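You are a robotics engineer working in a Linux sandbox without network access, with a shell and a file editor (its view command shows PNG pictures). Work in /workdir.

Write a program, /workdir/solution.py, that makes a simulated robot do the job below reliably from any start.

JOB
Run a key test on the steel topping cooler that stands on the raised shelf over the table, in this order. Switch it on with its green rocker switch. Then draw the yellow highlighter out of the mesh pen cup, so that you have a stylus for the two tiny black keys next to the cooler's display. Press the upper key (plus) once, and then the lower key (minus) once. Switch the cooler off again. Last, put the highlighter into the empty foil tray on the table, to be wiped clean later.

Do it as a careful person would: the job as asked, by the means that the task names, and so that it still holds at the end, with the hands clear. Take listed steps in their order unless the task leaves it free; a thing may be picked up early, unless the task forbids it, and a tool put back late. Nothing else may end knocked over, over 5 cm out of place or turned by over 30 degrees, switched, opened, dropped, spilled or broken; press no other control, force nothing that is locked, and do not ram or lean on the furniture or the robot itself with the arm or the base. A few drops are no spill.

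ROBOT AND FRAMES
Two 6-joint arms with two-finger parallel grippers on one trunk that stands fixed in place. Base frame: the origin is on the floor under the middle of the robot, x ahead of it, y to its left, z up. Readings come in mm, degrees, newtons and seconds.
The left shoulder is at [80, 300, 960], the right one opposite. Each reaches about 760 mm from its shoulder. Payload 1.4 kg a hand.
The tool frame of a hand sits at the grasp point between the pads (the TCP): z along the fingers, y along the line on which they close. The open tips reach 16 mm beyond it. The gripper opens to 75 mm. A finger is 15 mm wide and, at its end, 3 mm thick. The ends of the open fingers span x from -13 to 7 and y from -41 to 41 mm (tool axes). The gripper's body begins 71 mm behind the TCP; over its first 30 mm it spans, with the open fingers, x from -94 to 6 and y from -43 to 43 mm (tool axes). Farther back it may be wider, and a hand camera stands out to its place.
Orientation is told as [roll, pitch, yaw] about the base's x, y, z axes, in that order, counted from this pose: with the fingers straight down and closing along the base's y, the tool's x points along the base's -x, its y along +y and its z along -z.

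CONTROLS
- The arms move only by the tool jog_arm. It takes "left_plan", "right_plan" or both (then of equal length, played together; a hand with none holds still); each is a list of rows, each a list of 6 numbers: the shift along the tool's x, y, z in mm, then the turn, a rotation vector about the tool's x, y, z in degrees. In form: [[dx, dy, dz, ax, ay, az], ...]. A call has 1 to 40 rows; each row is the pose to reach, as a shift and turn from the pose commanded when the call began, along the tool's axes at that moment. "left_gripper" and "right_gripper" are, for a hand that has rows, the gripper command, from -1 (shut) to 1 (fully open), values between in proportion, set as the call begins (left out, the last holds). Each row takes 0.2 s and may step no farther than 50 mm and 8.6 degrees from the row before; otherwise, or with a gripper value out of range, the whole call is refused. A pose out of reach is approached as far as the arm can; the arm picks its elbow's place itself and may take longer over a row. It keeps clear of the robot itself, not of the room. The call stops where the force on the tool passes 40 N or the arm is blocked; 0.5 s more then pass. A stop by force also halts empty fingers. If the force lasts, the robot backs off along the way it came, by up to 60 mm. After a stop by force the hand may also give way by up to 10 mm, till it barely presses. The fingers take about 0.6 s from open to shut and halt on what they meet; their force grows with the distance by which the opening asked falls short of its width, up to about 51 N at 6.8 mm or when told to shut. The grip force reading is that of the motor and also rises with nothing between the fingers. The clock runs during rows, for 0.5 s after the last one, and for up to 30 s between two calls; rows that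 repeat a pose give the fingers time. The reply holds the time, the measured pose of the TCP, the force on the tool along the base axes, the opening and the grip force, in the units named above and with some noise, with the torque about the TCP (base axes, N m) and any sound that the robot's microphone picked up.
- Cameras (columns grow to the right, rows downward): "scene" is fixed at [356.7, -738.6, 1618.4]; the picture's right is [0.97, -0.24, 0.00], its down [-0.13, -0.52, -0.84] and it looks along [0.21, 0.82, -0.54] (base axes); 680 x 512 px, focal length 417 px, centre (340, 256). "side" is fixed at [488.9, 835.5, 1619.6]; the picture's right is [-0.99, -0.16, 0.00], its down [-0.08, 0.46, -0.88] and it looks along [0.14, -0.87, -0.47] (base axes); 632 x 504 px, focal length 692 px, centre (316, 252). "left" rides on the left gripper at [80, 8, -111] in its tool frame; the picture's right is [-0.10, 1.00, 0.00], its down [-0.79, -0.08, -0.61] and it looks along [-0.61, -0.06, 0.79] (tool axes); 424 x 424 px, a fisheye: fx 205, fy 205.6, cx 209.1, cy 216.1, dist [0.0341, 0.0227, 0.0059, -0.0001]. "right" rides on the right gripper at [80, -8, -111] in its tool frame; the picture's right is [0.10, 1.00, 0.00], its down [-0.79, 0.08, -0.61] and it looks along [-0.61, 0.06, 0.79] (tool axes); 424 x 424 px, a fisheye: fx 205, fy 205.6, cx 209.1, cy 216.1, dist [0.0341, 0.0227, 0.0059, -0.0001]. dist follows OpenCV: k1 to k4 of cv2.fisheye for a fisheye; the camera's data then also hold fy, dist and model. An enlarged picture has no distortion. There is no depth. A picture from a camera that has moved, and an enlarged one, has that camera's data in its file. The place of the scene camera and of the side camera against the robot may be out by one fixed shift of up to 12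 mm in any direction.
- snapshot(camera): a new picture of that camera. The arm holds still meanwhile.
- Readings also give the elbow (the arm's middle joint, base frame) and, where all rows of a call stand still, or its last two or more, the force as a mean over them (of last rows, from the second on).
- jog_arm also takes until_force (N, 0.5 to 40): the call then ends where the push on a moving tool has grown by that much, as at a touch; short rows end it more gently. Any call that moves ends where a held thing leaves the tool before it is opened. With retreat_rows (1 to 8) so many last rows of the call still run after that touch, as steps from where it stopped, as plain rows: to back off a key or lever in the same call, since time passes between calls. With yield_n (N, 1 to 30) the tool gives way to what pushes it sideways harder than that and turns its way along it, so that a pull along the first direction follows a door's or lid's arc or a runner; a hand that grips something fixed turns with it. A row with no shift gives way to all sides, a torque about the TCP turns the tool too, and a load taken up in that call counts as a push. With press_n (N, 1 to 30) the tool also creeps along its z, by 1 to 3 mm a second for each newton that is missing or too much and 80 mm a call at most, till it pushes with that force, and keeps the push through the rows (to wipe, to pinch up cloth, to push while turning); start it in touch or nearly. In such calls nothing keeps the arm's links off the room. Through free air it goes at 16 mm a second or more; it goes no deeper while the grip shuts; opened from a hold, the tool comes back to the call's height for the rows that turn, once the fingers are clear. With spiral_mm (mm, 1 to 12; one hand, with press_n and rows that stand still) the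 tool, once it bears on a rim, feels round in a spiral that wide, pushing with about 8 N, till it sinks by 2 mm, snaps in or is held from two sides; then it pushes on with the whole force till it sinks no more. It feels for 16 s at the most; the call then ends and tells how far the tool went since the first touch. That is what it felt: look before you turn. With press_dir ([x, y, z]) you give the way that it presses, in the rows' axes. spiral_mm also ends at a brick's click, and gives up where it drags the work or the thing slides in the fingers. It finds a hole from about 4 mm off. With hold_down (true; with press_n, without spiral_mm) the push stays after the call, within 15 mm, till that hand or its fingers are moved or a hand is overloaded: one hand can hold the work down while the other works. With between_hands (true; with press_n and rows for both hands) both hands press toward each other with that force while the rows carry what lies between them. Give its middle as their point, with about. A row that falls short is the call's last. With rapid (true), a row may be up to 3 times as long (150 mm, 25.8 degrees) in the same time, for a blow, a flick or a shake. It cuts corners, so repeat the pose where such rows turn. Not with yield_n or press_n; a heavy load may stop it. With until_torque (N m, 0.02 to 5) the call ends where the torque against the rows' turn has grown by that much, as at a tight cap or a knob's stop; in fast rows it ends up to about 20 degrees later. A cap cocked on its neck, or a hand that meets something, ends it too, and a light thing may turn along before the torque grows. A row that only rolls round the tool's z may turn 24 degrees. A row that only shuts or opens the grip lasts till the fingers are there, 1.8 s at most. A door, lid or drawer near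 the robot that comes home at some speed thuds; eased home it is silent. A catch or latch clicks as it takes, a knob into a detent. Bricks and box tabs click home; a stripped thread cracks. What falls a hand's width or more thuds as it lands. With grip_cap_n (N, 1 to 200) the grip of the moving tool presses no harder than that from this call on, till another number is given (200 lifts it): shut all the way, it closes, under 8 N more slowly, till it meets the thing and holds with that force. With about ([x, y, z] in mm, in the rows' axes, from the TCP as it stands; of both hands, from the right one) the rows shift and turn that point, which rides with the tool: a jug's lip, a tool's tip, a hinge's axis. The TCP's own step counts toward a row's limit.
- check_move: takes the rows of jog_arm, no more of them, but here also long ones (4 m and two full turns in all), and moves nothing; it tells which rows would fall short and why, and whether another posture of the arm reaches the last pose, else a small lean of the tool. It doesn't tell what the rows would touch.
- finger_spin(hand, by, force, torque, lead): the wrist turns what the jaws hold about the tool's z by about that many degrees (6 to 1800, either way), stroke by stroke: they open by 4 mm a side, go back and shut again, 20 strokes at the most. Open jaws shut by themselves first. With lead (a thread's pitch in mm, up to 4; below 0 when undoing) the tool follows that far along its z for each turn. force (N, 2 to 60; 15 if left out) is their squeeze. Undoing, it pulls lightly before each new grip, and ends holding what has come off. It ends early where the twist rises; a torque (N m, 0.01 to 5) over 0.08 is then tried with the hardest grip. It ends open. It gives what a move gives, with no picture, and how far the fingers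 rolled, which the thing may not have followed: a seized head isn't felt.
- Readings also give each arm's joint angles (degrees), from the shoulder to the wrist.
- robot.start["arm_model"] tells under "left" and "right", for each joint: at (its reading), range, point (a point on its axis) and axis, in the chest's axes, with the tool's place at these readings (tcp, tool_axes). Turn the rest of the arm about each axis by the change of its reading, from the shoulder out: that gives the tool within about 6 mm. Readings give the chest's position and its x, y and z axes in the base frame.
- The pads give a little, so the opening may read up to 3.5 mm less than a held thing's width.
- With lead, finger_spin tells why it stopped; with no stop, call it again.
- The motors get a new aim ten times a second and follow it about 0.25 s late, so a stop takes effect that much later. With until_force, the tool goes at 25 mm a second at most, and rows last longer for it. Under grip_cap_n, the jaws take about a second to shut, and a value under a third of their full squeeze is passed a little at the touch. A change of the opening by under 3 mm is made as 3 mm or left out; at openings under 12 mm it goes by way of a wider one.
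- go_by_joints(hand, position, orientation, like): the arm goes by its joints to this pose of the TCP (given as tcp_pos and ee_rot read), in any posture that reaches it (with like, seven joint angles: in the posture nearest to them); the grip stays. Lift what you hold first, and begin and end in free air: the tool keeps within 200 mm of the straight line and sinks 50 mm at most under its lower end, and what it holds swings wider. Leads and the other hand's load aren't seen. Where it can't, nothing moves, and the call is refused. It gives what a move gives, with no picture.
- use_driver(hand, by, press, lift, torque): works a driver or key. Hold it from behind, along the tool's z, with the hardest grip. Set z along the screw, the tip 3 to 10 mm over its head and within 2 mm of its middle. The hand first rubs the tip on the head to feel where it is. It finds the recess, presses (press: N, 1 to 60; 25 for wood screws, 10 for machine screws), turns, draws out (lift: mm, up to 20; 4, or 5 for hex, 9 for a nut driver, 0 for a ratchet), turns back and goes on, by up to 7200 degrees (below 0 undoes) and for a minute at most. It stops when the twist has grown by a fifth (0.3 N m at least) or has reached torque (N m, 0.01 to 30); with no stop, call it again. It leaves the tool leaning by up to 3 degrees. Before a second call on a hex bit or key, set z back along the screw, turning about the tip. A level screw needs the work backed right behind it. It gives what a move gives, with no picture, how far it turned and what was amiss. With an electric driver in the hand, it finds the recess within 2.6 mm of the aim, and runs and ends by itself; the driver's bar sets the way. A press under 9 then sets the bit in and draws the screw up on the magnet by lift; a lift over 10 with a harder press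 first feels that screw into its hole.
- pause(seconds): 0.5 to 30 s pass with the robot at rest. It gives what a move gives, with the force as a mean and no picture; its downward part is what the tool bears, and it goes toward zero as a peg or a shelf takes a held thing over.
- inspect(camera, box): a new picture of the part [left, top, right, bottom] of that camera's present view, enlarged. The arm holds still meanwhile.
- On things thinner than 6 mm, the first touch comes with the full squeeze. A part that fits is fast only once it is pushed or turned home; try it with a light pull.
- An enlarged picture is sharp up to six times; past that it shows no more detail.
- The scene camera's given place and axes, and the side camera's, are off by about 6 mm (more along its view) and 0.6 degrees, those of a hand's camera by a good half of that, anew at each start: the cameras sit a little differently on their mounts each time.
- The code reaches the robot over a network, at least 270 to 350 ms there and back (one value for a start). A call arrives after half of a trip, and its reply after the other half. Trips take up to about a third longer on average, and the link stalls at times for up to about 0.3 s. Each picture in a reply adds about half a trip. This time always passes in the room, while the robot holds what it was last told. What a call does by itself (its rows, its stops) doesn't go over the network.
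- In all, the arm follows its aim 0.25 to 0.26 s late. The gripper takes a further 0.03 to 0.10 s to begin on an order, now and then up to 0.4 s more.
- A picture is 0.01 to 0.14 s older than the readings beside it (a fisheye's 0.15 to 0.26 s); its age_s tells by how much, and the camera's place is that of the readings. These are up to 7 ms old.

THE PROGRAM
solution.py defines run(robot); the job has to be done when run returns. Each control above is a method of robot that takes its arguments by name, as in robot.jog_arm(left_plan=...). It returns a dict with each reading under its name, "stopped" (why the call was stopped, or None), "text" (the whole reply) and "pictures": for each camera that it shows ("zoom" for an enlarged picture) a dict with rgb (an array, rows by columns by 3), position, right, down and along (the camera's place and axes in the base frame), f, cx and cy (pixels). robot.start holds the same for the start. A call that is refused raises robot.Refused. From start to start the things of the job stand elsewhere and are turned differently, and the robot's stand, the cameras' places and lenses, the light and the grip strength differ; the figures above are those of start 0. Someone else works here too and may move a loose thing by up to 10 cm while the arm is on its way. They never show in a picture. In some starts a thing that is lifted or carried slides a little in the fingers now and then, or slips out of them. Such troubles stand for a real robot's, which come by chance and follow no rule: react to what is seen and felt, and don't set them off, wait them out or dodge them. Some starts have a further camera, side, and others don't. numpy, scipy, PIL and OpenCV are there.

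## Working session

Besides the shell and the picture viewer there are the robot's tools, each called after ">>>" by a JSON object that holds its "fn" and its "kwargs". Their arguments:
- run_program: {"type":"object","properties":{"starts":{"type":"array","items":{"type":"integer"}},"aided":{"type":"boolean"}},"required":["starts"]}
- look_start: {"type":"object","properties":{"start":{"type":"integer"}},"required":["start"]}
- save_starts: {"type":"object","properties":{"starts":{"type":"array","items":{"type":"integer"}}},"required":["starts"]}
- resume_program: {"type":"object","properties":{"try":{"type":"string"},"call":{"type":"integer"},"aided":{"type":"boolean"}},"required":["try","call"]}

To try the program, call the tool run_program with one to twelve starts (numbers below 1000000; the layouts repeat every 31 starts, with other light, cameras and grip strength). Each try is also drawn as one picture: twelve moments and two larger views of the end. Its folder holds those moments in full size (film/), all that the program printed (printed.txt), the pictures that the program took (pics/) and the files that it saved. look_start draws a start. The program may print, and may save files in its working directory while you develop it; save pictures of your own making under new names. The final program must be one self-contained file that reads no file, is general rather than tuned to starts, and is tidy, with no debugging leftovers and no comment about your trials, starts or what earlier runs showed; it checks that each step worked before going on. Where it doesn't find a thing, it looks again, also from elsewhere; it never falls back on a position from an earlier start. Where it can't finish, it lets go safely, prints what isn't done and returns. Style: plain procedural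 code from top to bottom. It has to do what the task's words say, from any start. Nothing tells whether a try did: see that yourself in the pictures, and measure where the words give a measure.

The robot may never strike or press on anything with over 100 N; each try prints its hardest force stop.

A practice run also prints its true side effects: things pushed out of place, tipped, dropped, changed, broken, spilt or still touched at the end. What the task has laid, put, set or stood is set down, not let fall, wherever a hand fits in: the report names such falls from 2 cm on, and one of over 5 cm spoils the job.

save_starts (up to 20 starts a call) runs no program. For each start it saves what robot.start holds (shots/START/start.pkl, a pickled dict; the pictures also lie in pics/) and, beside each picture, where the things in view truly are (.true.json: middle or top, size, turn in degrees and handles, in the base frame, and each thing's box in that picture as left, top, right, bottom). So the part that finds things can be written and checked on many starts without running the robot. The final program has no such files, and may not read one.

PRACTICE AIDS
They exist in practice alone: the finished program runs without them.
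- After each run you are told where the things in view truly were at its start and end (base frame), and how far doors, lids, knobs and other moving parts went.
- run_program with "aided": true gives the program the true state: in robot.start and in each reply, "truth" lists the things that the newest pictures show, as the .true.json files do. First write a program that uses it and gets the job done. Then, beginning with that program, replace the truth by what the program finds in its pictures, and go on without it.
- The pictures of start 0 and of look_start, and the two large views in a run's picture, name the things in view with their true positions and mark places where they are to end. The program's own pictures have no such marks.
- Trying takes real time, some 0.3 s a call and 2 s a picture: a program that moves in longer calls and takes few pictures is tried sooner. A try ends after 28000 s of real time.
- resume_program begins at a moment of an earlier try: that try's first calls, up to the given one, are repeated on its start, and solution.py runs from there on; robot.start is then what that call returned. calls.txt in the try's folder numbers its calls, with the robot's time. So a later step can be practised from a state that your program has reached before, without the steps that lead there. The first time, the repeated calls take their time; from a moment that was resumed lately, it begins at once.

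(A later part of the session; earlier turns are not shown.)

```bash
cd /workdir && cat src/z_run.py
```

```text
# ---------------------------------------------------------------- the job

def get_ready(rig):
    """Find the cooler, the highlighter and the tray, and calibrate both arms on the cooler's panel."""
    raise_hands(rig)
    find_panel(rig)
    first = nearer_hand(rig, rig["panel"])
    for hand in (first, other(first)):
        withdraw(rig, other(hand))
        if not learn_arm(rig, hand) and hand == first:
            raise Stuck("the panel could not be measured")
    find_pen(rig)
    find_tray(rig)


def clear_hands(rig):
    for hand in HANDS:
        withdraw(rig, hand)


def back_off(rig):
    """After a setback, draw each hand back from what it is near, and take the empty ones out of the way."""
    for hand in sorted(HANDS, key=lambda hand: hand == rig["holder"]):
        if gaps(rig, hand, joints(rig, hand)).min() < 30:
            glide(rig, hand, tool_pose(rig, hand) @ shift(-60 * UP))
        if hand != rig["holder"]:
            withdraw(rig, hand)


def let_go(rig):
    """Set a held highlighter down on a free part of the table."""
    if rig["holder"]:
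        poses = plan_laying(rig, on_table(rig, -190, -300) @ pose(turn(90 * UP), 0 * UP), np.array([450, 100]))[1]
        if poses is None:
            raise Stuck("there is no place to set the highlighter down")
        hover(rig, rig["holder"], poses[0])
        set_down(rig, poses)
    clear_hands(rig)


def attempt(rig, action, *arguments):
    """Do a step, starting it anew after a setback. False if it fails again and again."""
    rig["heard"] = ""
    for rig["setbacks"] in range(8):
        try:
            if rig["setbacks"]:
                back_off(rig)
            action(rig, *arguments)
            return True
        except (Stuck, rig["robot"].Refused) as trouble:
            print("Setback:", trouble)
    return False


def run(robot):
    rig = new_rig(robot)
    steps = [("find the things", get_ready), ("switch the cooler on", switch, True),
             ("draw the highlighter", take_stylus), ("press plus", press_key, PLUS_KEY),
             ("press minus", press_key, MINUS_KEY), ("switch the cooler off", switch, False),
             ("put the highlighter into the tray", put_in_tray), ("take the hands away", clear_hands)]
    while steps and attempt(rig, *steps[0][1:]):
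        steps.pop(0)
    if steps:
        attempt(rig, let_go)
        print("Not done:", ", ".join(entry[0] for entry in steps))
```

```bash
cd /workdir && cat pr.sh && bash pr.sh 021_start5210 4 | head -60; cat dev/dbg.py
```

```text
# pr.sh RUN N : compact strokes of the Nth step
awk "/=====/{p++} p==$2" runs/$1/trace.txt | grep "stroke\|####\|!!!\|<press<" | grep -v " pic " | sed -E 's/ miss \[[^]]*\] spring.*//; s/<attempt//; s/ +/ /g; s/\.0? / /g; s/ force before /F/; s/stroke miss //; s/ reading \[ ?([-0-9.]*).*q3 / r\1 q/; s/\[[0-9]+s\] (left|right) //; s/<press<[a-z_]*//' | tr '\n' ';' | sed 's/; travel/\ntravel/g; s/; glide/\nglide/g'; echo
 travel q [ 26 24 77 -11 153 90.]
glide q [ 24 32 65 -5 151 90.]; [13.4 3 -3 ]F0 r-5.1 q64
glide q [ 24 31 67 -9 150 91.]; [11.2 1.4 3.4]F0 r-5.3 q67;!!! ['heard: click'] None command<follow
glide q [ 22 36 62 -9 147 92.]; [-3.4 -3.8 3.8]F0 r-9.7 q62
glide q [ 24 24 79 -13 150 91.];

# ---- dev only
import pickle, time, sys
np.set_printoptions(suppress=True, linewidth=200, precision=1)
LOG = []; TRUTH = {}; TRACE = []
def say(*a):
    TRACE.append(' '.join(str(x) for x in a))
def _who(n=2):
    f = sys._getframe(n); out = []
    while f and f.f_code.co_name != 'run':
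        if not f.f_code.co_name.startswith(('_', '<')): out.append(f.f_code.co_name)
        f = f.f_back
    return '<'.join(dict.fromkeys(out[:4]))
_photograph = photograph
def photograph(rig, camera, *a, **k):
    p = _photograph(rig, camera, *a, **k)
    
    if not _who().startswith('sight_panel<press'): say('  pic', len(LOG), camera, _who())
    else: say('  pic', len(LOG))
    LOG.append((sys._getframe(1).f_code.co_name, dict(pictures={camera: p}, rig={k: (dict(v) if k in HANDS else v) for k, v in rig.items() if k not in ('robot', 'reading')}, reading={k: v for k, v in rig['reading'].items() if k != 'pictures'})))
    return p
_jog = jog
def jog(rig, hand, rows, width=None, **options):
    ok = _jog(rig, hand, rows, width, **options); r = LAST['r']
    extra = [l for l in r['text'].split('\n') if not l.startswith(('left_', 'right_', 'chest', 'clock', 'left joints', 'right joints', 'stops so far'))]
    if extra or r['stopped']: say('!!! [%.0fs]' % r['clock'], hand, extra, r['stopped'], _who())
    if width is not None: say('  fingers', hand, width, '->', opening(rig, hand))
    return ok
_listen = listen; LAST = {}
def listen(rig, reply):
    LAST['r'] = reply; return _listen(rig, reply)
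_follow = follow
def follow(rig, hand, postures, *a, **k):
    _follow(rig, hand, postures, *a, **k)
    say('  [%.0fs]' % rig['reading']['clock'], hand, _who(), 'q', np.asarray(postures[-1]).round(), 'miss', tool_pose(rig, hand)[:3, 3] - forward(rig[hand], postures[-1])[:3, 3], 'spring', (100 * spring(rig, hand)).round().astype(int))
_fit_pen = fit_pen
def fit_pen(views, guess, sigma):
    r = _fit_pen(views, guess, sigma)
    say('    fit_pen', len(views), step_of(inv(guess) @ r[0]), '%.1f %.2f' % r[1:], r[0][:3, 3], 'tilt %.0f' % angle(r[0][:3, 2], UP))
    return r
_measure_grasp = measure_grasp
def measure_grasp(rig):
    r = _measure_grasp(rig); g = rig['grasp']
    say('    grasp', g[:3, 3], 'slant %.1f' % np.degrees(np.arctan2(g[0, 2], g[2, 2])), 'ends', carry(g, [0, 0, 59]), carry(g, [0, 0, -59]), 'w', opening(rig, rig['holder']), 'slid %.1f' % r); return r
def savelog():
    pickle.dump(LOG, open('log.pkl', 'wb')); open('trace.txt', 'w').write('\n'.join(TRACE) + '\n')
_search_tray = search_tray
def search_tray(p, frame, spread):
    r = _search_tray(p, frame, spread); say('    tray', step_of(r[0])[[0, 1, 5]], 'moved', step_of(inv(frame) @ r[0])[[0, 1, 5]], '%.2f' % r[1]); return r
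_command = command
def command(rig, hand, aims, *a):
    _command(rig, hand, aims, *a); f = sys._getframe(1)
    if f.f_code.co_name == 'press':
        L = f.f_locals; say('    stroke miss', L['miss'], 'force before %.1f' % L['force'], 'reading', np.array(rig['reading'][hand + '_ft_force']) @ L['panel'], 'q3 %.0f' % L['target'][2])
_plan_laying = plan_laying
def plan_laying(rig, floor, spread):
    c, T = _plan_laying(rig, floor, spread)
    say('    laying', rig['holder'], '%.1f' % c, *(() if T is None else ('tcp', (inv(floor) @ T[0])[:3, 3], (inv(floor) @ T[-1])[:3, 3], 'pitch %.0f %.0f' % tuple(angle(T[[0, -1], :3, 2], UP) - 90), 'rock %.0f' % (angle(T[-1, :3, 1], UP) - 90), inverse(rig[rig['holder']], T[-1])[0].round())))
    return c, T
_attempt = attempt
def attempt(rig, action, *a):
    say('=====', action.__name__, *a); r = _attempt(rig, action, *a)
    if action is get_ready: say('panel', step_of(rig['panel']), len(rig['sights']), [(np.r_[rig[h]['offsets'], rig[h]['mount_error'], rig[h]['foot_error']], len(rig[h]['fingertips'])) for h in HANDS])
    return r
_print = print
def print(*a, **k):
    say('#####', *a); _print(*a, **k)
_run = run
def run(robot):
    try: _run(robot)
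    finally: savelog()
```

```bash
cd /workdir && cat src/f_panel.py && cat src/g_pen.py
```

```text
# ---------------------------------------------------------------- finding the cooler

def lookout(rig, hand, bearing=0.0):
    """A drawn-in posture with the camera facing the room."""
    return np.array([bearing * rig[hand]["signs"][0], -35, 118, 17, 90, 0])


def withdraw(rig, hand):
    if np.abs(joints(rig, hand) - lookout(rig, hand)).max() > 8:
        travel(rig, hand, lookout(rig, hand))


def raise_hands(rig):
    for hand in HANDS:
        anchor(rig, hand)
    for hand in HANDS:
        T = tool_pose(rig, hand)
        if T[2, 3] < ABOVE_THINGS:
            glide(rig, hand, pose(turn([0, -25, 0]) @ T[:3, :3], T[:3, 3] + [-10, 0, 170]), 25)
        withdraw(rig, hand)


def sight_panel(rig, hand, doubt=8.0, learn=True):
    """Measure the panel with a hand's camera. Gives the tool's pose as the panel tells it, or None."""
    picture = photograph(rig, hand)
    guess = inv(picture["pose"]) @ rig["panel"]
    if doubt > 20:
        guess, doubt = search_panel(picture, picture["pose"]), 8.0
        if guess is None:
            return None
    if opening(rig, hand) > 60:
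        tips = fit_fingers(picture, inv(rig[hand]["mount"]), opening(rig, hand))
        rig[hand]["fingertips"] += [] if tips is None else [tips]
    if length(guess[:3, 3]) > 330:
        picture = photograph(rig, hand, carry(picture["pose"] @ guess, np.r_[PANEL_LIGHT, VENTS - 9]))
    centres, radii = balls(rig, hand, joints(rig, hand))
    centres = carry(inv(picture["pose"]), centres)
    found = fit_panel(picture, guess, doubt, (centres, radii * (length(centres) > 90)))
    if found is None:
        return None
    seen, information = found
    if learn:
        spread = 4 * np.linalg.inv(information + 1e-4 * np.eye(6)) + np.diag(np.square([1, 1, 1, 0.25, 0.25, 0.25]))
        weight = np.linalg.cholesky(np.linalg.inv(spread)).T
        rig["sights"].append((hand, joints(rig, hand) - rig[hand]["offsets"], seen, weight))
        calibrate(rig)
    return rig["panel"] @ inv(mount(rig, hand) @ seen)


def find_panel(rig):
    for hand, bearing in (("left", 0), ("right", 0), ("left", 45), ("right", -45), ("left", -35), ("right", 35),
                          ("left", 20), ("right", -20), ("left", 75), ("right", -75)):
        travel(rig, hand, lookout(rig, hand, bearing))
        picture = photograph(rig, hand)
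        seen = search_panel(picture, picture["pose"])
        if seen is not None:
            rig["panel"] = picture["pose"] @ seen
            if sight_panel(rig, hand, 15) is not None:
                return
            rig["panel"] = None
    raise Stuck("the cooler's panel was not found")


def learn_arm(rig, hand):
    """Look at the panel from several postures, which tells the arm's true joint angles and its camera's place."""
    middle = carry(rig["panel"], [0, -50, -30])
    toward = unit((middle - rig[hand]["foot"]) * [1, 1, 0])
    distance = length((middle - rig[hand]["foot"])[:2])
    seen = 0
    for back, height, pitch, swing, roll in ((230, 0, 20, 0, 0), (180, -110, 5, -20, -60), (150, 10, -10, 0, -90),
                                             (170, -20, -5, 20, 70), (140, -30, -12, 0, 0)):
        R = turn(swing * UP) @ axes(toward, np.cross(UP, toward)) @ turn([0, pitch, 0]) @ turn([0, 0, roll])
        backs = back + np.arange(0, 700, 10.0)
        reach = np.minimum(distance, 760) - backs
        places = np.c_[rig[hand]["foot"][:2] + reach[:, None] * toward[:2], np.full(len(backs), middle[2] + height)]
        best = best_pose(rig, hand, pose(R, places), np.where(reach > 300, backs, np.inf), 45, high=True)
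        if best is not None:
            travel(rig, hand, pose(R, places[best]))
            seen += sight_panel(rig, hand, 40 if seen < 2 else 15) is not None
    return seen >= 2


# ---------------------------------------------------------------- taking the highlighter
# A grasp is told by which end it is near, its spin round the highlighter and a twist off that spin, its distance
# from the middle, the slant between fingers and highlighter, and a skew that the shutting fingers turn square.

END, SPIN, TWIST, OFFSET, SLANT, SKEW = np.r_[
    grid([0, 180], [0, 90, 180, 270], [0, -14, 14], [20, 40, 47], np.arange(-100, 121, 5), [0]),
    grid([0, 180], [0, 90, 180, 270], [0], [25], np.arange(-100, 121, 5), [-40, -20, 20, 40])].T
GRASPS = (pose(turn(END[:, None] * AHEAD) @ turn((SPIN + TWIST)[:, None] * UP), [0, 0, 0])
          @ pose(turn(SKEW[:, None] * AHEAD) @ turn(-SLANT[:, None] * LEFT), -OFFSET[:, None] * UP)
          @ shift(-np.interp(abs(SLANT), [39, 75], [0, 11])[:, None] * UP))
BY_THE_END = (OFFSET == 47) & (abs(SLANT - 25) <= 25)
AWKWARD = (abs(TWIST) / 4 + abs(SKEW) / 5
           + np.where(BY_THE_END, abs(SLANT - 22) / 10 + SPIN % 180 / 30, 100 + (SLANT > 0)))


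def note_pen(rig, pen):
    """Remember where the loose highlighter is and, till it is first taken, the cup on whose rim it leans."""
    rig["pen"] = shift(max(TABLE_Z - carry(pen, CORNERS * PEN_HALF)[:, 2].min(), 0) * UP) @ pen
    if rig["grasp"] is None and upright(pen):
        up = pen[:3, 2] / pen[2, 2]
        rim = pen[:3, 3] + up * (TABLE_Z + CUP_HEIGHT - pen[2, 3])
        rig["cup"] = shift(rim - 24 * unit(up - UP) - CUP_HEIGHT * UP)


def find_pen(rig):
    """Seek the loose highlighter on the open strip of the table in front of the shelf."""
    for camera in viewpoints(rig):
        picture = photograph(rig, camera)
        eye = picture["pose"][:3, 3]
        for patch in yellow_patches(picture, 4):
            way = room_rays(picture, patch.mean(0))
            spot = eye + way * (TABLE_Z + 50 - eye[2]) / min(way[2], -0.05)
            if box_distance(carry(inv(rig["panel"]), spot)[:2] - [-150, -200], [220, 700]) > 0:
                continue
            zoom = photograph(rig, camera, spot + 70 * CORNERS)
            for part in yellow_patches(zoom, 7 * zoom["f"] / length(spot - eye))[:2]:
                found = search_pen([(zoom, part)], rig["grasp"] is None)
                if found:
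                    return note_pen(rig, found[0])
    raise Stuck("the highlighter was not found")


def sight_pen(rig, hand, guess, doubt):
    """A picture from a hand's camera and the highlighter's patch in it, if it lies within doubt mm of the guess."""
    picture = photograph(rig, hand, carry(guess, CORNERS * (PEN_HALF + doubt / 2)))
    patches = yellow_patches(picture, 7 * picture["f"] / length((guess - picture["pose"])[:3, 3]))
    patches = [patch for patch in patches if lies_off(picture, patch, guess) < doubt]
    if not patches:
        raise Stuck("the highlighter isn't where it was")
    return picture, np.concatenate([patch for patch in patches if len(patch) > 0.1 * len(patches[0])])


def view_pen(rig, hand, guess, doubt):
    picture, patch = sight_pen(rig, hand, guess, doubt)
    view = held_view(picture, patch, guess) if rig["holder"] else loose_view(picture, patch, guess)
    if not view:
        raise Stuck("the highlighter doesn't show plainly")
    return view


def measure_grasp(rig):
    """See how the highlighter sits between the pads, which keep two of its faces square. Gives how far it has slid."""
    hand, corners = rig["holder"], carry(rig["grasp"], CORNERS * PEN_HALF)
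    R = rig["grasp"][:3, :3]
    across = max([AHEAD, LEFT, -AHEAD, -LEFT], key=lambda face: R[1] @ face)
    square = turn(np.degrees(np.cross(R @ across, LEFT))) @ R
    guess = tool_pose(rig, hand) @ pose(square, rig["grasp"][:3, 3] * [1, 0, 1])
    sigma = np.r_[np.where(across, 0.4, 5), np.where(across, 8, 0.4)]
    pen, _, share = fit_pen([view_pen(rig, hand, guess, 25)], guess, sigma)
    if share < 0.5:
        raise Stuck("the highlighter doesn't sit square in the fingers")
    rig["grasp"] = inv(tool_pose(rig, hand)) @ pen
    return length(carry(rig["grasp"], CORNERS * PEN_HALF) - corners).max()


def check_grasp(rig):
    if measure_grasp(rig) > 15:
        raise Stuck("the highlighter has slid in the fingers")


def grasp_pose(pen, number):
    """The tool's pose for a grasp, raised if the fingertips would meet the table."""
    T = pen @ GRASPS[number]
    return shift(max(TABLE_Z + 1 - carry(T, FINGER)[:, 2].min(), 0) * UP) @ T


def close_on_pen(rig, hand, pen, number, views, sigma, play):
    """Come up to the highlighter by eye, with so much play on either side, and shut the fingers on it."""
    width = 2 * PEN_HALF[int(SPIN[number] % 180 == 0)]
    set_fingers(rig, hand, width + 2 * play)
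    glide(rig, hand, grasp_pose(pen, number) @ shift(-60 * UP))
    for back in (34, 0, 0, 0, None):
        seen, _, share = fit_pen(views + [view_pen(rig, hand, pen, 20)], pen, sigma)
        if share < 0.45 or length(seen[:3, 3] - pen[:3, 3]) > 25:
            raise Stuck("the highlighter has moved")
        pen = seen
        if back is None or length((grasp_pose(pen, number) - tool_pose(rig, hand))[:3, 3]) < 2.5:
            break
        aim = grasp_pose(pen, number) @ shift(-back * UP)
        glide(rig, hand, aim, 6)
        if carry(inv(aim), tool_pose(rig, hand)[:3, 3])[2] < -10:
            raise Stuck("something is in the fingers' way")
    set_fingers(rig, hand, 0)
    if not -3.5 < opening(rig, hand) - width < 1:
        set_fingers(rig, hand, width + 2 * play)
        raise Stuck("the fingers missed the highlighter")
    return inv(tool_pose(rig, hand)) @ pen


def plan_pick(rig, hand):
    """The number of the best grasp on the loose highlighter, or None; and the way to lift it.

    In the cup, the fingertips should keep off the rim. Elsewhere the whole hand and its camera's line of sight
    should keep off the cup and the tray.
    """
    arm, pen = rig[hand], rig["pen"]
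    along, poses = pen[:3, 2], pen @ GRASPS
    cost = AWKWARD + np.where(poses[:, 2, 2] < -0.3, 0, np.inf) + np.abs(np.abs(SLANT) - 90 + 70 * abs(along[2])) / 60
    cost += rig["random"].uniform(0, rig["setbacks"] / 2, len(cost))
    if upright(pen):
        room, lifts = rig, [112 * unit(UP + 0.8 * along * along[2])]
        cost += np.interp(vessel_gaps(rig, carry(poses, FINGERTIP + [20 * LEFT, -20 * LEFT])).min(-1), [0, 7], [8, 0])
    else:
        room, lifts = dict(rig, tray=None), [135 * UP - out * rig["panel"][:3, 0] for out in (0, 60, 120)]
        centres, radii = balls(rig, hand, inverse(arm, poses)[0], 40)
        nearest = (vessel_gaps(rig, centres) - radii).min(-1) - abs(SKEW) / 4
        cost += np.interp(nearest, [-25, 15, 50], [38, 5, 0], left=np.inf)
        sight = np.linspace((poses @ arm["mount"])[:, :3, 3], pen[:3, 3], 16)[:-3]
        cost += np.interp(vessel_gaps(rig, sight).min(0), [3, 15], [30, 0])
    for lift in lifts:
        q, spare = zip(*(inverse(arm, shift(share * lift) @ poses) for share in (0, 0.5, 1)))
        best = cheapest(cost + strain(spare[0]) + strain(spare[2]),
                        lambda part: np.all([gaps(room, hand, stage[part], 40).min(-1) > 4 for stage in q], 0))
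        if best is not None:
            break
    return best, shift(lift)


def pick_up(rig, hand):
    """Pick the loose highlighter up: with this hand if it can get at it, else with the one nearer to it."""
    if rig["setbacks"] % 3 == 2 or plan_pick(rig, hand)[0] is None:
        hand = nearer_hand(rig, rig["pen"])
    withdraw(rig, other(hand))
    set_fingers(rig, hand, 75)
    sightings = []
    for side in (-1, 1):
        if not aim_camera(rig, hand, rig["pen"][:3, 3], 230, side * (36 - 4 * rig["setbacks"])):
            raise Stuck("the highlighter is out of reach")
        sightings.append(sight_pen(rig, hand, rig["pen"], 70))
    found = search_pen(sightings, rig["grasp"] is None)
    if not found:
        raise Stuck("the highlighter could not be measured")
    pen, views = found
    note_pen(rig, pen)
    if not upright(pen):
        sight_tray(rig, hand, rig["tray"], 40)
    number, lift = plan_pick(rig, hand)
    if number is None:
        raise Stuck("no grasp reaches the highlighter")
    travel(rig, hand, lift @ pen @ GRASPS[number])
    grasp = close_on_pen(rig, hand, pen, number, views, freedom(pen, 8), 9 + abs(SKEW[number]) / 4)
    rig.update(holder=hand, grasp=grasp, pen=None)
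    glide(rig, hand, lift @ tool_pose(rig, hand))
    measure_grasp(rig)


def hand_over(rig):
    """Pass the highlighter to the other hand, above the table, which takes it by its free end."""
    giver, taker, random = rig["holder"], other(rig["holder"]), rig["random"]
    back = shift(-60 * UP)
    places = random.uniform([-420, -850, -220], [-150, 0, -100], (60000, 3))
    pens = rig["panel"] @ pose(Rotation.from_quat(random.normal(size=(60000, 4))).as_matrix(), places)
    giving, spare = inverse(rig[giver], pens @ inv(rig["grasp"]))
    spare_after = inverse(rig[giver], pens @ inv(rig["grasp"]) @ back)[1]
    cost = 2 * strain(np.minimum(spare, spare_after)) + np.maximum(-230 - places[:, 0], 0) / 25 + places[:, 2] / 100
    usable = np.isfinite(cost) & (length(pens[:, :3, 3] - rig[taker]["foot"]) < 820)
    spots = random.choice(np.flatnonzero(usable), 120000)
    numbers = random.choice(np.flatnonzero(AWKWARD < AWKWARD.min() + 3.2), 120000)
    taking, spare = inverse(rig[taker], pens[spots] @ GRASPS[numbers])
    coming, spare_before = inverse(rig[taker], pens[spots] @ GRASPS[numbers] @ back)

    def roomy(part):
        tests = ((taker, taking[part], giving[spots[part]]), (taker, coming[part], giving[spots[part]]),
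                 (giver, giving[spots[part]], taking[part]))
        return np.all([gaps(rig, hand, q, 50, beside, high=True).min(-1) > 12 for hand, q, beside in tests], 0)

    crowding = np.maximum(70 - length(GRASPS[numbers, :3, 3] - inv(rig["grasp"])[:3, 3]), 0) / 4
    best = cheapest(cost[spots] + AWKWARD[numbers] + crowding + 2 * strain(np.minimum(spare, spare_before)), roomy)
    if best is None:
        raise Stuck("the hands can't meet to pass the highlighter")
    withdraw(rig, taker)
    set_fingers(rig, taker, 50)
    travel(rig, giver, giving[spots[best]])
    travel(rig, taker, coming[best])
    check_grasp(rig)
    grasp = close_on_pen(rig, taker, tool_pose(rig, giver) @ rig["grasp"], numbers[best], [], [5, 5, 5, 2, 2, 1], 13)
    set_fingers(rig, giver, 50)
    rig.update(holder=taker, grasp=grasp)
    glide(rig, giver, tool_pose(rig, giver) @ back)
    withdraw(rig, giver)
    measure_grasp(rig)
```

```bash
cd /workdir && awk "/=====/{p++} p==4" runs/021_start5210/trace.txt | cut -c1-220; cat src/e_move.py
```

```text
===== press_key [ -4.  -29.5 -39.3]
  [149s] left travel<press<press_key<attempt q [ 26.  24.  77. -11. 153.  90.] miss [ 1.3 -1.4 -5.9] spring [25 53 10 -8 53 12]
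  pic 44 left sight_pen<view_pen<measure_grasp
    fit_pen 1 [-1.1  0.6  0.3 -0.3 -2.2 -0.2] 5.8 1.00 [ 669.2  156.5 1207. ] tilt 89
    grasp [39.5 -0.6 35.1] slant -127.7 ends [-7.1 -1.  -1. ] [86.2 -0.3 71.2] w 12.9 slid 3.4
  pic 45
  [152s] left glide<press<press_key<attempt q [ 24.  32.  65.  -5. 151.  90.] miss [ 0.7 -0.4  2.6] spring [-28  35 -50  46 -48  15]
  pic 46 left sight_pen<view_pen<measure_grasp
    fit_pen 1 [ 1.   0.7  0.3 -0.4  1.3 -0.1] 6.4 1.00 [ 700.7  155.8 1216. ] tilt 89
    grasp [39.9 -0.7 34.1] slant -129.0 ends [-5.9 -1.  -3. ] [85.8 -0.3 71.2] w 12.9 slid 2.4
  pic 47
    stroke miss [13.4  3.  -3. ] force before 0.0 reading [-5.1  0.6 -1.3] q3 64
  pic 48
  [158s] left glide<press<press_key<attempt q [ 24.  31.  67.  -9. 150.  91.] miss [ 1.8  0.1 -1.9] spring [ -7 -89   5 -73  17 -18]
  pic 49 left sight_pen<view_pen<measure_grasp
    fit_pen 1 [-0.4  0.6  0.  -0.3 -0.6 -0.1] 5.6 1.00 [ 702.9  159.2 1209.8] tilt 91
    grasp [39.7 -0.6 34.3] slant -128.4 ends [-6.6 -1.  -2.3] [85.9 -0.3 71. ] w 12.9 slid 1.0
  pic 50
    stroke miss [11.2  1.4  3.4] force before 0.0 reading [-5.3  1.8 -2.8] q3 67
  pic 51
!!! [164s] left ['heard: click'] None command<follow
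  [164s] left glide<press<press_key<attempt q [ 22.  36.  62.  -9. 147.  92.] miss [-6.8 -2.5  4.7] spring [ -78  166 -113  -90  -97   23]
  pic 52 left sight_pen<view_pen<measure_grasp
    fit_pen 1 [-0.2  0.6  0.1 -0.3 -0.5 -0.1] 5.3 1.00 [ 719.1  163.5 1208.1] tilt 91
    grasp [39.5 -0.6 34.4] slant -127.8 ends [-7.1 -0.9 -1.8] [86.1 -0.2 70.6] w 12.9 slid 0.7
  pic 53
    stroke miss [-3.4 -3.8  3.8] force before 0.0 reading [-9.7  1.1 -0.2] q3 62
  [170s] left glide<press<press_key<attempt q [ 24.  24.  79. -13. 150.  91.] miss [-0.1 -0.1  1.5] spring [  23  -89   49 -128   34    7]


# ---------------------------------------------------------------- the robot's state and its calibration

HANDS = ("left", "right")
FRICTION_BAND = np.array([0.22, 0.65, 0.5, 0.45, 0.3, 0.2])  # degrees by which each joint trails its aim
STIFFNESS = np.array([80.0, 80, 80, 10, 10, 10])  # N m per radian
ARM_DOUBT = np.r_[[0.8, 1, 1, 2.5, 2.5, 3], [3, 3, 5, 0.3, 0.3, 0.3], [12, 6, 5]]  # joint offsets, camera mount, foot


class Stuck(Exception):
    """A step could not be done."""


class Stopped(Stuck):
    """A move was cut short."""


def new_rig(robot):
    rig = dict(robot=robot, reading=robot.start, panel=None, cup=None, tray=None, pen=None, holder=None, grasp=None,
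               sights=[], setbacks=0, heard="", random=np.random.default_rng(0))
    for hand in HANDS:
        rig[hand] = arm_geometry(robot.start, hand)
        camera = inv(read_tool(rig, hand)) @ camera_pose(robot.start["pictures"][hand])
        rig[hand].update(mount=camera, offsets=np.zeros(6), mount_error=np.zeros(6), foot_error=np.zeros(3),
                         command=None, fingertips=[], lag=np.outer([-1, 1], FRICTION_BAND))
    return rig


def other(hand):
    return HANDS[hand == "left"]


def nearer_hand(rig, frame):
    return min(HANDS, key=lambda hand: length(frame[:3, 3] - rig[hand]["foot"]))


def read_tool(rig, hand):
    R = Rotation.from_euler("xyz", rig["reading"][hand + "_ee_rot"], degrees=True).as_matrix()
    return pose(R @ FINGERS_DOWN, rig["reading"][hand + "_tcp_pos"])


def opening(rig, hand):
    return rig["reading"][hand + "_grip_width"]


def jacobian(arm, q, point=(0, 0, 0)):
    """mm that a point of the tool moves for a degree of each joint."""
    places = np.stack([carry(forward(arm, q + nudge), point) for nudge in 0.01 * np.eye(7, 6)], -1)
    return (places[..., :6] - places[..., 6:]) / 0.01


def joints(rig, hand):
    """The true joint angles: the readings, sharpened by the read tool position, plus the calibrated offsets."""
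    arm = rig[hand]
    q = np.array(rig["reading"][hand + "_joint angles"], float)[JOINTS]
    J = jacobian(arm, q)
    miss = read_tool(rig, hand)[:3, 3] + arm["foot_error"] - forward(arm, q)[:3, 3]
    return q + J.T @ np.linalg.solve(J @ J.T + 4 * np.eye(3), miss) + arm["offsets"]


def tool_pose(rig, hand):
    return forward(rig[hand], joints(rig, hand))


def mount(rig, hand):
    return rig[hand]["mount"] @ step(rig[hand]["mount_error"])


def listen(rig, reply):
    rig["heard"] += " ".join(line for line in reply["text"].splitlines() if line.startswith("heard"))
    return reply


def photograph(rig, camera, around=None, margin=8):
    """A picture, enlarged round these points of the room if given; its "pose" is the camera's best known pose."""
    lens = rig["robot"].start["pictures"][camera]
    place = tool_pose(rig, camera) @ mount(rig, camera) if camera in HANDS else camera_pose(lens)
    if around is None:
        picture = listen(rig, rig["robot"].snapshot(camera=camera))["pictures"][camera]
    else:
        uv = pixels(lens, carry(inv(place), around))
        size = np.array(lens["rgb"].shape[1::-1])
        half = np.clip(np.ptp(uv, axis=0).max() / 2 + margin, 30, 120)
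        middle = np.clip((uv.min(0) + uv.max(0)) / 2, half, size - half)
        box = [int(v) for v in np.r_[middle - half, middle + half]]
        picture = listen(rig, rig["robot"].inspect(camera=camera, box=box))["pictures"]["zoom"]
    return dict(picture, pose=place)


def calibrate(rig):
    """Fit each arm's joint offsets, camera mount and foot, and the panel's place, to all that has been seen of them."""
    def unpack(x):
        return dict(left=np.split(x[:15], [6, 12]), right=np.split(x[15:30], [6, 12])), pose(turn(x[33] * UP), x[30:33])

    def misses(x):
        errors, panel = unpack(x)
        out = [[(panel[2, 3] - ROCKER_Z) / 2], x[:30] / np.tile(ARM_DOUBT, 2)]
        for hand in HANDS:
            if rig[hand]["fingertips"]:
                seen = np.median(rig[hand]["fingertips"], 0)
                out.append((carry(rig[hand]["mount"] @ step(errors[hand][1]), seen) - FINGERTIP) / 0.2)
        for hand, q, seen, weight in rig["sights"]:
            arm, (offsets, mount_error, foot_error) = rig[hand], errors[hand]
            tool = shift(foot_error - arm["foot_error"]) @ forward(arm, q + offsets)
            out.append(weight @ step_of(inv(tool @ arm["mount"] @ step(mount_error) @ seen) @ panel))
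        return np.concatenate(out)

    parts = ("offsets", "mount_error", "foot_error")
    x = np.concatenate([rig[hand][part] for hand in HANDS for part in parts] + [step_of(rig["panel"])[[0, 1, 2, 5]]])
    errors, rig["panel"] = unpack(least_squares(misses, x, loss="soft_l1", f_scale=2.5).x)
    for hand in HANDS:
        rig[hand].update(zip(parts, errors[hand]), foot=rig[hand]["foot"] - rig[hand]["foot_error"] + errors[hand][2])


# ---------------------------------------------------------------- keeping clear
# The hand is covered with balls (centre in the tool's frame, radius) and the room with boxes (two corners): cooler,
# shelf, its leg, table and tray sealer in the panel's frame, and the robot's stand in the base frame.

HAND_BALLS = np.array([[-19, -20, -92, 26], [-19, 20, -92, 26], [-69, -20, -92, 26], [-69, 20, -92, 26],
                       [-44, 0, -125, 36], [-44, 0, -166, 46], [10, 0, -125, 14], [45, 0, -120, 14], [82, 0, -116, 24]])
FINGER_BALLS = np.array([[0, 1, 11, 5], [3, 2, 2, 6], [-8, 2, 4, 6], [-17, 2, -4, 6], [1, 5, -12, 9], [-14, 5, -15, 9],
                         [-28, 5, -19, 9], [-3, 10, -32, 13], [-26, 10, -35, 13], [-48, 9, -41, 13],
                         [-8, 14, -55, 18], [-40, 14, -58, 18], [-74, 12, -56, 17]])
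FURNITURE = [([-4, -208, -142], [420, 1100, 330]), ([-64, -205, -185], [420, 1100, -126]),
             ([-64, -200, -400], [-20, -150, -142]), ([-314, -2500, -445], [450, 1500, -400]),
             ([-65, -1090, -400], [420, -685, -280]), ([110, -1090, -400], [420, -685, 0])]
STAND = [([-130, -390, 0], [130, 390, 895]), ([-90, -70, 0], [70, 70, 1800])]
ABOVE_THINGS = TABLE_Z + 128


def balls(rig, hand, q, width=None):
    """Balls (centres and radii) that cover the arm, the hand and what it holds."""
    arm = rig[hand]
    half = (opening(rig, hand) if width is None else width) / 2
    own = [HAND_BALLS] + [(FINGER_BALLS + [0, half, 0, 0]) * [1, side, 1, 1] for side in (-1, 1)]
    if rig["holder"] == hand:
        own.append(np.c_[carry(rig["grasp"], grid([-5, 5], [0], np.linspace(-52, 52, 8))), np.full(16, 7)])
    own = np.concatenate(own)
    bones = skeleton(arm, q)
    along = np.r_[[[0.5, 0.5, 0, 0]], np.linspace([0, 1, 0, 0], [0, 0, 1, 0], 5)]
    short = unit(bones[..., 3, :] - bones[..., 2, :])
    motor = bones[..., 3, :] + 55 * np.cross(short, unit(np.cross(UP, bones[..., 0, :] - arm["foot"])))
    centres = np.concatenate([along @ bones, motor[..., None, :], carry(forward(arm, q), own[:, :3])], -2)
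    return centres, np.r_[np.full(7, 42), own[:, 3]]


def vessel_gaps(rig, points):
    """How far points are from the walls of the cup and the tray."""
    found = np.full(points.shape[:-1], np.inf)
    for frame, half, rounding, height in ((rig["cup"], [0, 0], CUP_RADIUS, CUP_HEIGHT),
                                          (rig["tray"], TRAY_RIM[:2] - 22, 18, TRAY_RIM[2])):
        if frame is not None:
            local = carry(inv(frame), points)
            aside, above = box_distance(local[..., :2], half) - rounding, np.maximum(local[..., 2] - height, 0)
            found = np.minimum(found, np.hypot(aside, above) - 3)
    return found


def gaps(rig, hand, q, width=None, beside=None, high=False):
    """For each ball of an arm in these postures, the gap to the room and to the other arm (in the postures beside).

    With high, all the space in which loose things may stand on the table counts as taken.
    The fingertips and the highlighter, which are meant to touch things, are given 10 mm of grace.
    """
    centres, radii = balls(rig, hand, q, width)
    others, sizes = balls(rig, other(hand), joints(rig, other(hand)) if beside is None else beside,
                          None if beside is None else width)
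    found = [(length(centres[..., None, :] - others[..., None, :, :]) - sizes).min(-1), vessel_gaps(rig, centres)]
    boxes = [(np.eye(4), box) for box in STAND] + [(rig["panel"], box) for box in FURNITURE]
    for frame, box in boxes + [(rig["pen"], [-PEN_HALF, PEN_HALF])]:
        if frame is not None:
            found.append(box_distance(carry(inv(frame), centres) - np.mean(box, 0), np.ptp(box, axis=0) / 2))
    if high:
        found.append(centres[..., 2] - ABOVE_THINGS)
    return np.min(found, 0) - radii + 10 * (radii < 10)


def cheapest(cost, allowed):
    """The number of the cheapest choice of finite cost that passes a test (of many numbers at once), or None."""
    order = np.argsort(cost)[:min(np.isfinite(cost).sum(), 15000)]
    for first in range(0, len(order), 200):
        part = order[first:first + 200]
        passed = part[allowed(part)]
        if len(passed):
            return passed[0]
    return None


def strain(spare):
    """The cost of a posture with so many degrees to spare."""
    return np.where(spare > 5, 40 / np.maximum(spare, 1), np.inf)


def best_pose(rig, hand, poses, cost, room, **options):
    """The number of the cheapest pose that the arm can take with so much room, or None."""
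    q, spare = inverse(rig[hand], poses)
    return cheapest(cost + strain(spare), lambda part: gaps(rig, hand, q[part], **options).min(-1) > room)


def route(rig, hand, goal):
    """Postures that lead to the goal with room to spare, by way of one more if the straight way is tight."""
    start = joints(rig, hand)
    ends = np.array([start, goal])
    wanted = {high: np.minimum(gaps(rig, hand, ends, high=high).min(0) - 4, 35) for high in (True, False)}

    def clear(*way):
        points = np.concatenate([np.linspace(a, b, 25) for a, b in zip(way, way[1:])])
        return all((gaps(rig, hand, points, high=high) >= least).all() for high, least in wanted.items())

    if clear(start, goal):
        return [goal]
    vias = (start + (goal - start) * rig["random"].random((500, 1))
            + rig["random"].normal(size=(500, 6)) * [15, 22, 22, 25, 15, 15])
    vias = np.clip(vias, rig[hand]["limits"][:, 0] + 8, rig[hand]["limits"][:, 1] - 8)
    for via in vias[np.argsort(length(vias - start) + length(vias - goal))]:
        if clear(start, via) and clear(via, goal):
            return [via, goal]
    raise Stuck("the arm has no clear way")


# ---------------------------------------------------------------- moving

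def anchor(rig, hand):
    """Command the pose where the hand is, so that the commanded pose, which rows count from, is known."""
    arm = rig[hand]
    arm["command"] = joints(rig, hand) - arm["offsets"]
    try:
        rig["reading"] = rig["robot"].go_by_joints(
            hand=hand, position=rig["reading"][hand + "_tcp_pos"], orientation=rig["reading"][hand + "_ee_rot"],
            like=rig["reading"][hand + "_joint angles"])
    except rig["robot"].Refused:
        pass


def jog(rig, hand, rows, width=None, **options):
    """Play rows. False if they were cut short, in which case the hand is anchored where it stands."""
    if width is not None:
        options[hand + "_gripper"] = float(np.clip(width / 37.5 - 1, -1, 1))
    options[hand + "_plan"] = np.asarray(rows, float).tolist()
    rig["reading"] = listen(rig, rig["robot"].jog_arm(**options))
    if rig["reading"]["stopped"] or "out of reach" in rig["reading"]["text"]:
        anchor(rig, hand)
        return False
    return True


def set_fingers(rig, hand, width, grip_cap_n=200):
    for _ in range(2):
        if jog(rig, hand, np.zeros((3, 6)), width, grip_cap_n=grip_cap_n):
            return


def check_hold(rig):
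    if rig["holder"] and opening(rig, rig["holder"]) < 8:
        rig["holder"] = None
        raise Stuck("the highlighter slipped out of the fingers")


def command(rig, hand, aims, pace=35.0):
    """Lead the motors' aim through these joint angles, at up to pace mm a row."""
    arm = rig[hand]
    way = [arm["command"]]
    for aim in aims:
        aim = np.clip(aim - arm["offsets"], arm["limits"][:, 0] + 1, arm["limits"][:, 1] - 1)
        fine = np.linspace(way[-1], aim, 41)
        moves = step_of(inv(forward(arm, fine[:-1])) @ forward(arm, fine[1:]))
        count = int(40 * max(length(moves[:, :3]).max() / pace, length(moves[:, 3:]).max() / 7,
                             np.abs(aim - way[-1]).max() / 360)) + 1
        way += list(np.linspace(way[-1], aim, count + 1)[1:])
    way.append(way[-1])
    for first in range(1, len(way), 40):
        part = np.array(way[first:first + 40])
        if not jog(rig, hand, step_of(inv(forward(arm, arm["command"])) @ forward(arm, part))):
            check_hold(rig)
            raise Stopped("the arm was stopped")
        arm["command"] = part[-1]
        check_hold(rig)


def spring(rig, hand):
    """How far each joint's aim is ahead of the joint."""
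    return rig[hand]["command"] + rig[hand]["offsets"] - joints(rig, hand)


def friction_lead(arm, turns, lead):
    """How far each joint's aim has to be ahead for these turns; a joint that stands still keeps its lead."""
    return np.where(np.abs(turns) < 0.03, lead, np.choose(turns > 0, arm["lag"]))


def follow(rig, hand, postures, pace=35.0, learn=True):
    """Move through postures, and learn from where the joints stop how far friction holds them back."""
    way, aims, lead = [joints(rig, hand)] + list(postures), [], spring(rig, hand)
    for before, after in zip(way, way[1:]):
        had, lead = lead, friction_lead(rig[hand], after - before, lead)
        aims += [before + lead, after + lead] if np.abs(lead - had).max() > 0.3 else [after + lead]
    command(rig, hand, aims, pace)
    for lag, sign in zip(rig[hand]["lag"], (-1, 1)):
        moved = learn & (sign * (way[-1] - way[-2]) >= 0.03)
        lag += 0.6 * moved * (sign * np.clip(sign * spring(rig, hand), -FRICTION_BAND, 3 * FRICTION_BAND) - lag)


def travel(rig, hand, goal):
    """Go to a posture or a pose through free air."""
    follow(rig, hand, route(rig, hand, goal if np.ndim(goal) == 1 else inverse(rig[hand], goal)[0]))


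def straight(rig, hand, start, end, pace):
    """Postures along the straight way between two poses."""
    move = step_of(inv(start) @ end)
    count = int(max(length(move[:3]) / pace, length(move[3:]) / 5)) + 1
    return inverse(rig[hand], start @ step(np.linspace(0 * move, move, count + 1)[1:]))[0]


def glide(rig, hand, T, pace=10.0, learn=True):
    """Move the tool to a pose in a straight line, at pace mm a row."""
    follow(rig, hand, straight(rig, hand, tool_pose(rig, hand), T, pace), learn=learn)


def aim_camera(rig, hand, target, distance, bearing=0.0):
    """Take a hand to where its camera looks down on a place, from about so many degrees aside. False if it can't."""
    facing = heading(target - rig[hand]["foot"])
    yaw, pitch, back = grid(np.arange(-48, 49, 8), np.arange(10, 91, 8), distance + np.arange(0, 400, 15)).T
    R = turn((facing + yaw)[:, None] * UP) @ turn(pitch[:, None] * LEFT) @ FINGERS_AHEAD
    poses = pose(R, target) @ shift(back[:, None] * [0.1, 0, -1] - mount(rig, hand)[:3, 3])
    best = best_pose(rig, hand, poses, back / 40 + np.abs(yaw - bearing) / 10 + np.abs(pitch - 66) / 12, 30, high=True)
    if best is not None:
        travel(rig, hand, poses[best])
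    return best is not None


def viewpoints(rig):
    """Cameras that overlook the table: the fixed ones, unless they keep failing, then the hands', place by place."""
    if not rig["holder"]:
        clear_hands(rig)
    if rig["setbacks"] % 4 < 3:
        yield from (camera for camera in rig["robot"].start["pictures"] if camera not in HANDS)
    for y in (-400, -50, -650, 250):
        target = on_table(rig, -150, y)[:3, 3]
        for hand in sorted(HANDS, key=lambda hand: length(target - rig[hand]["foot"])):
            if aim_camera(rig, hand, target, 380):
                yield hand
                withdraw(rig, hand)
```

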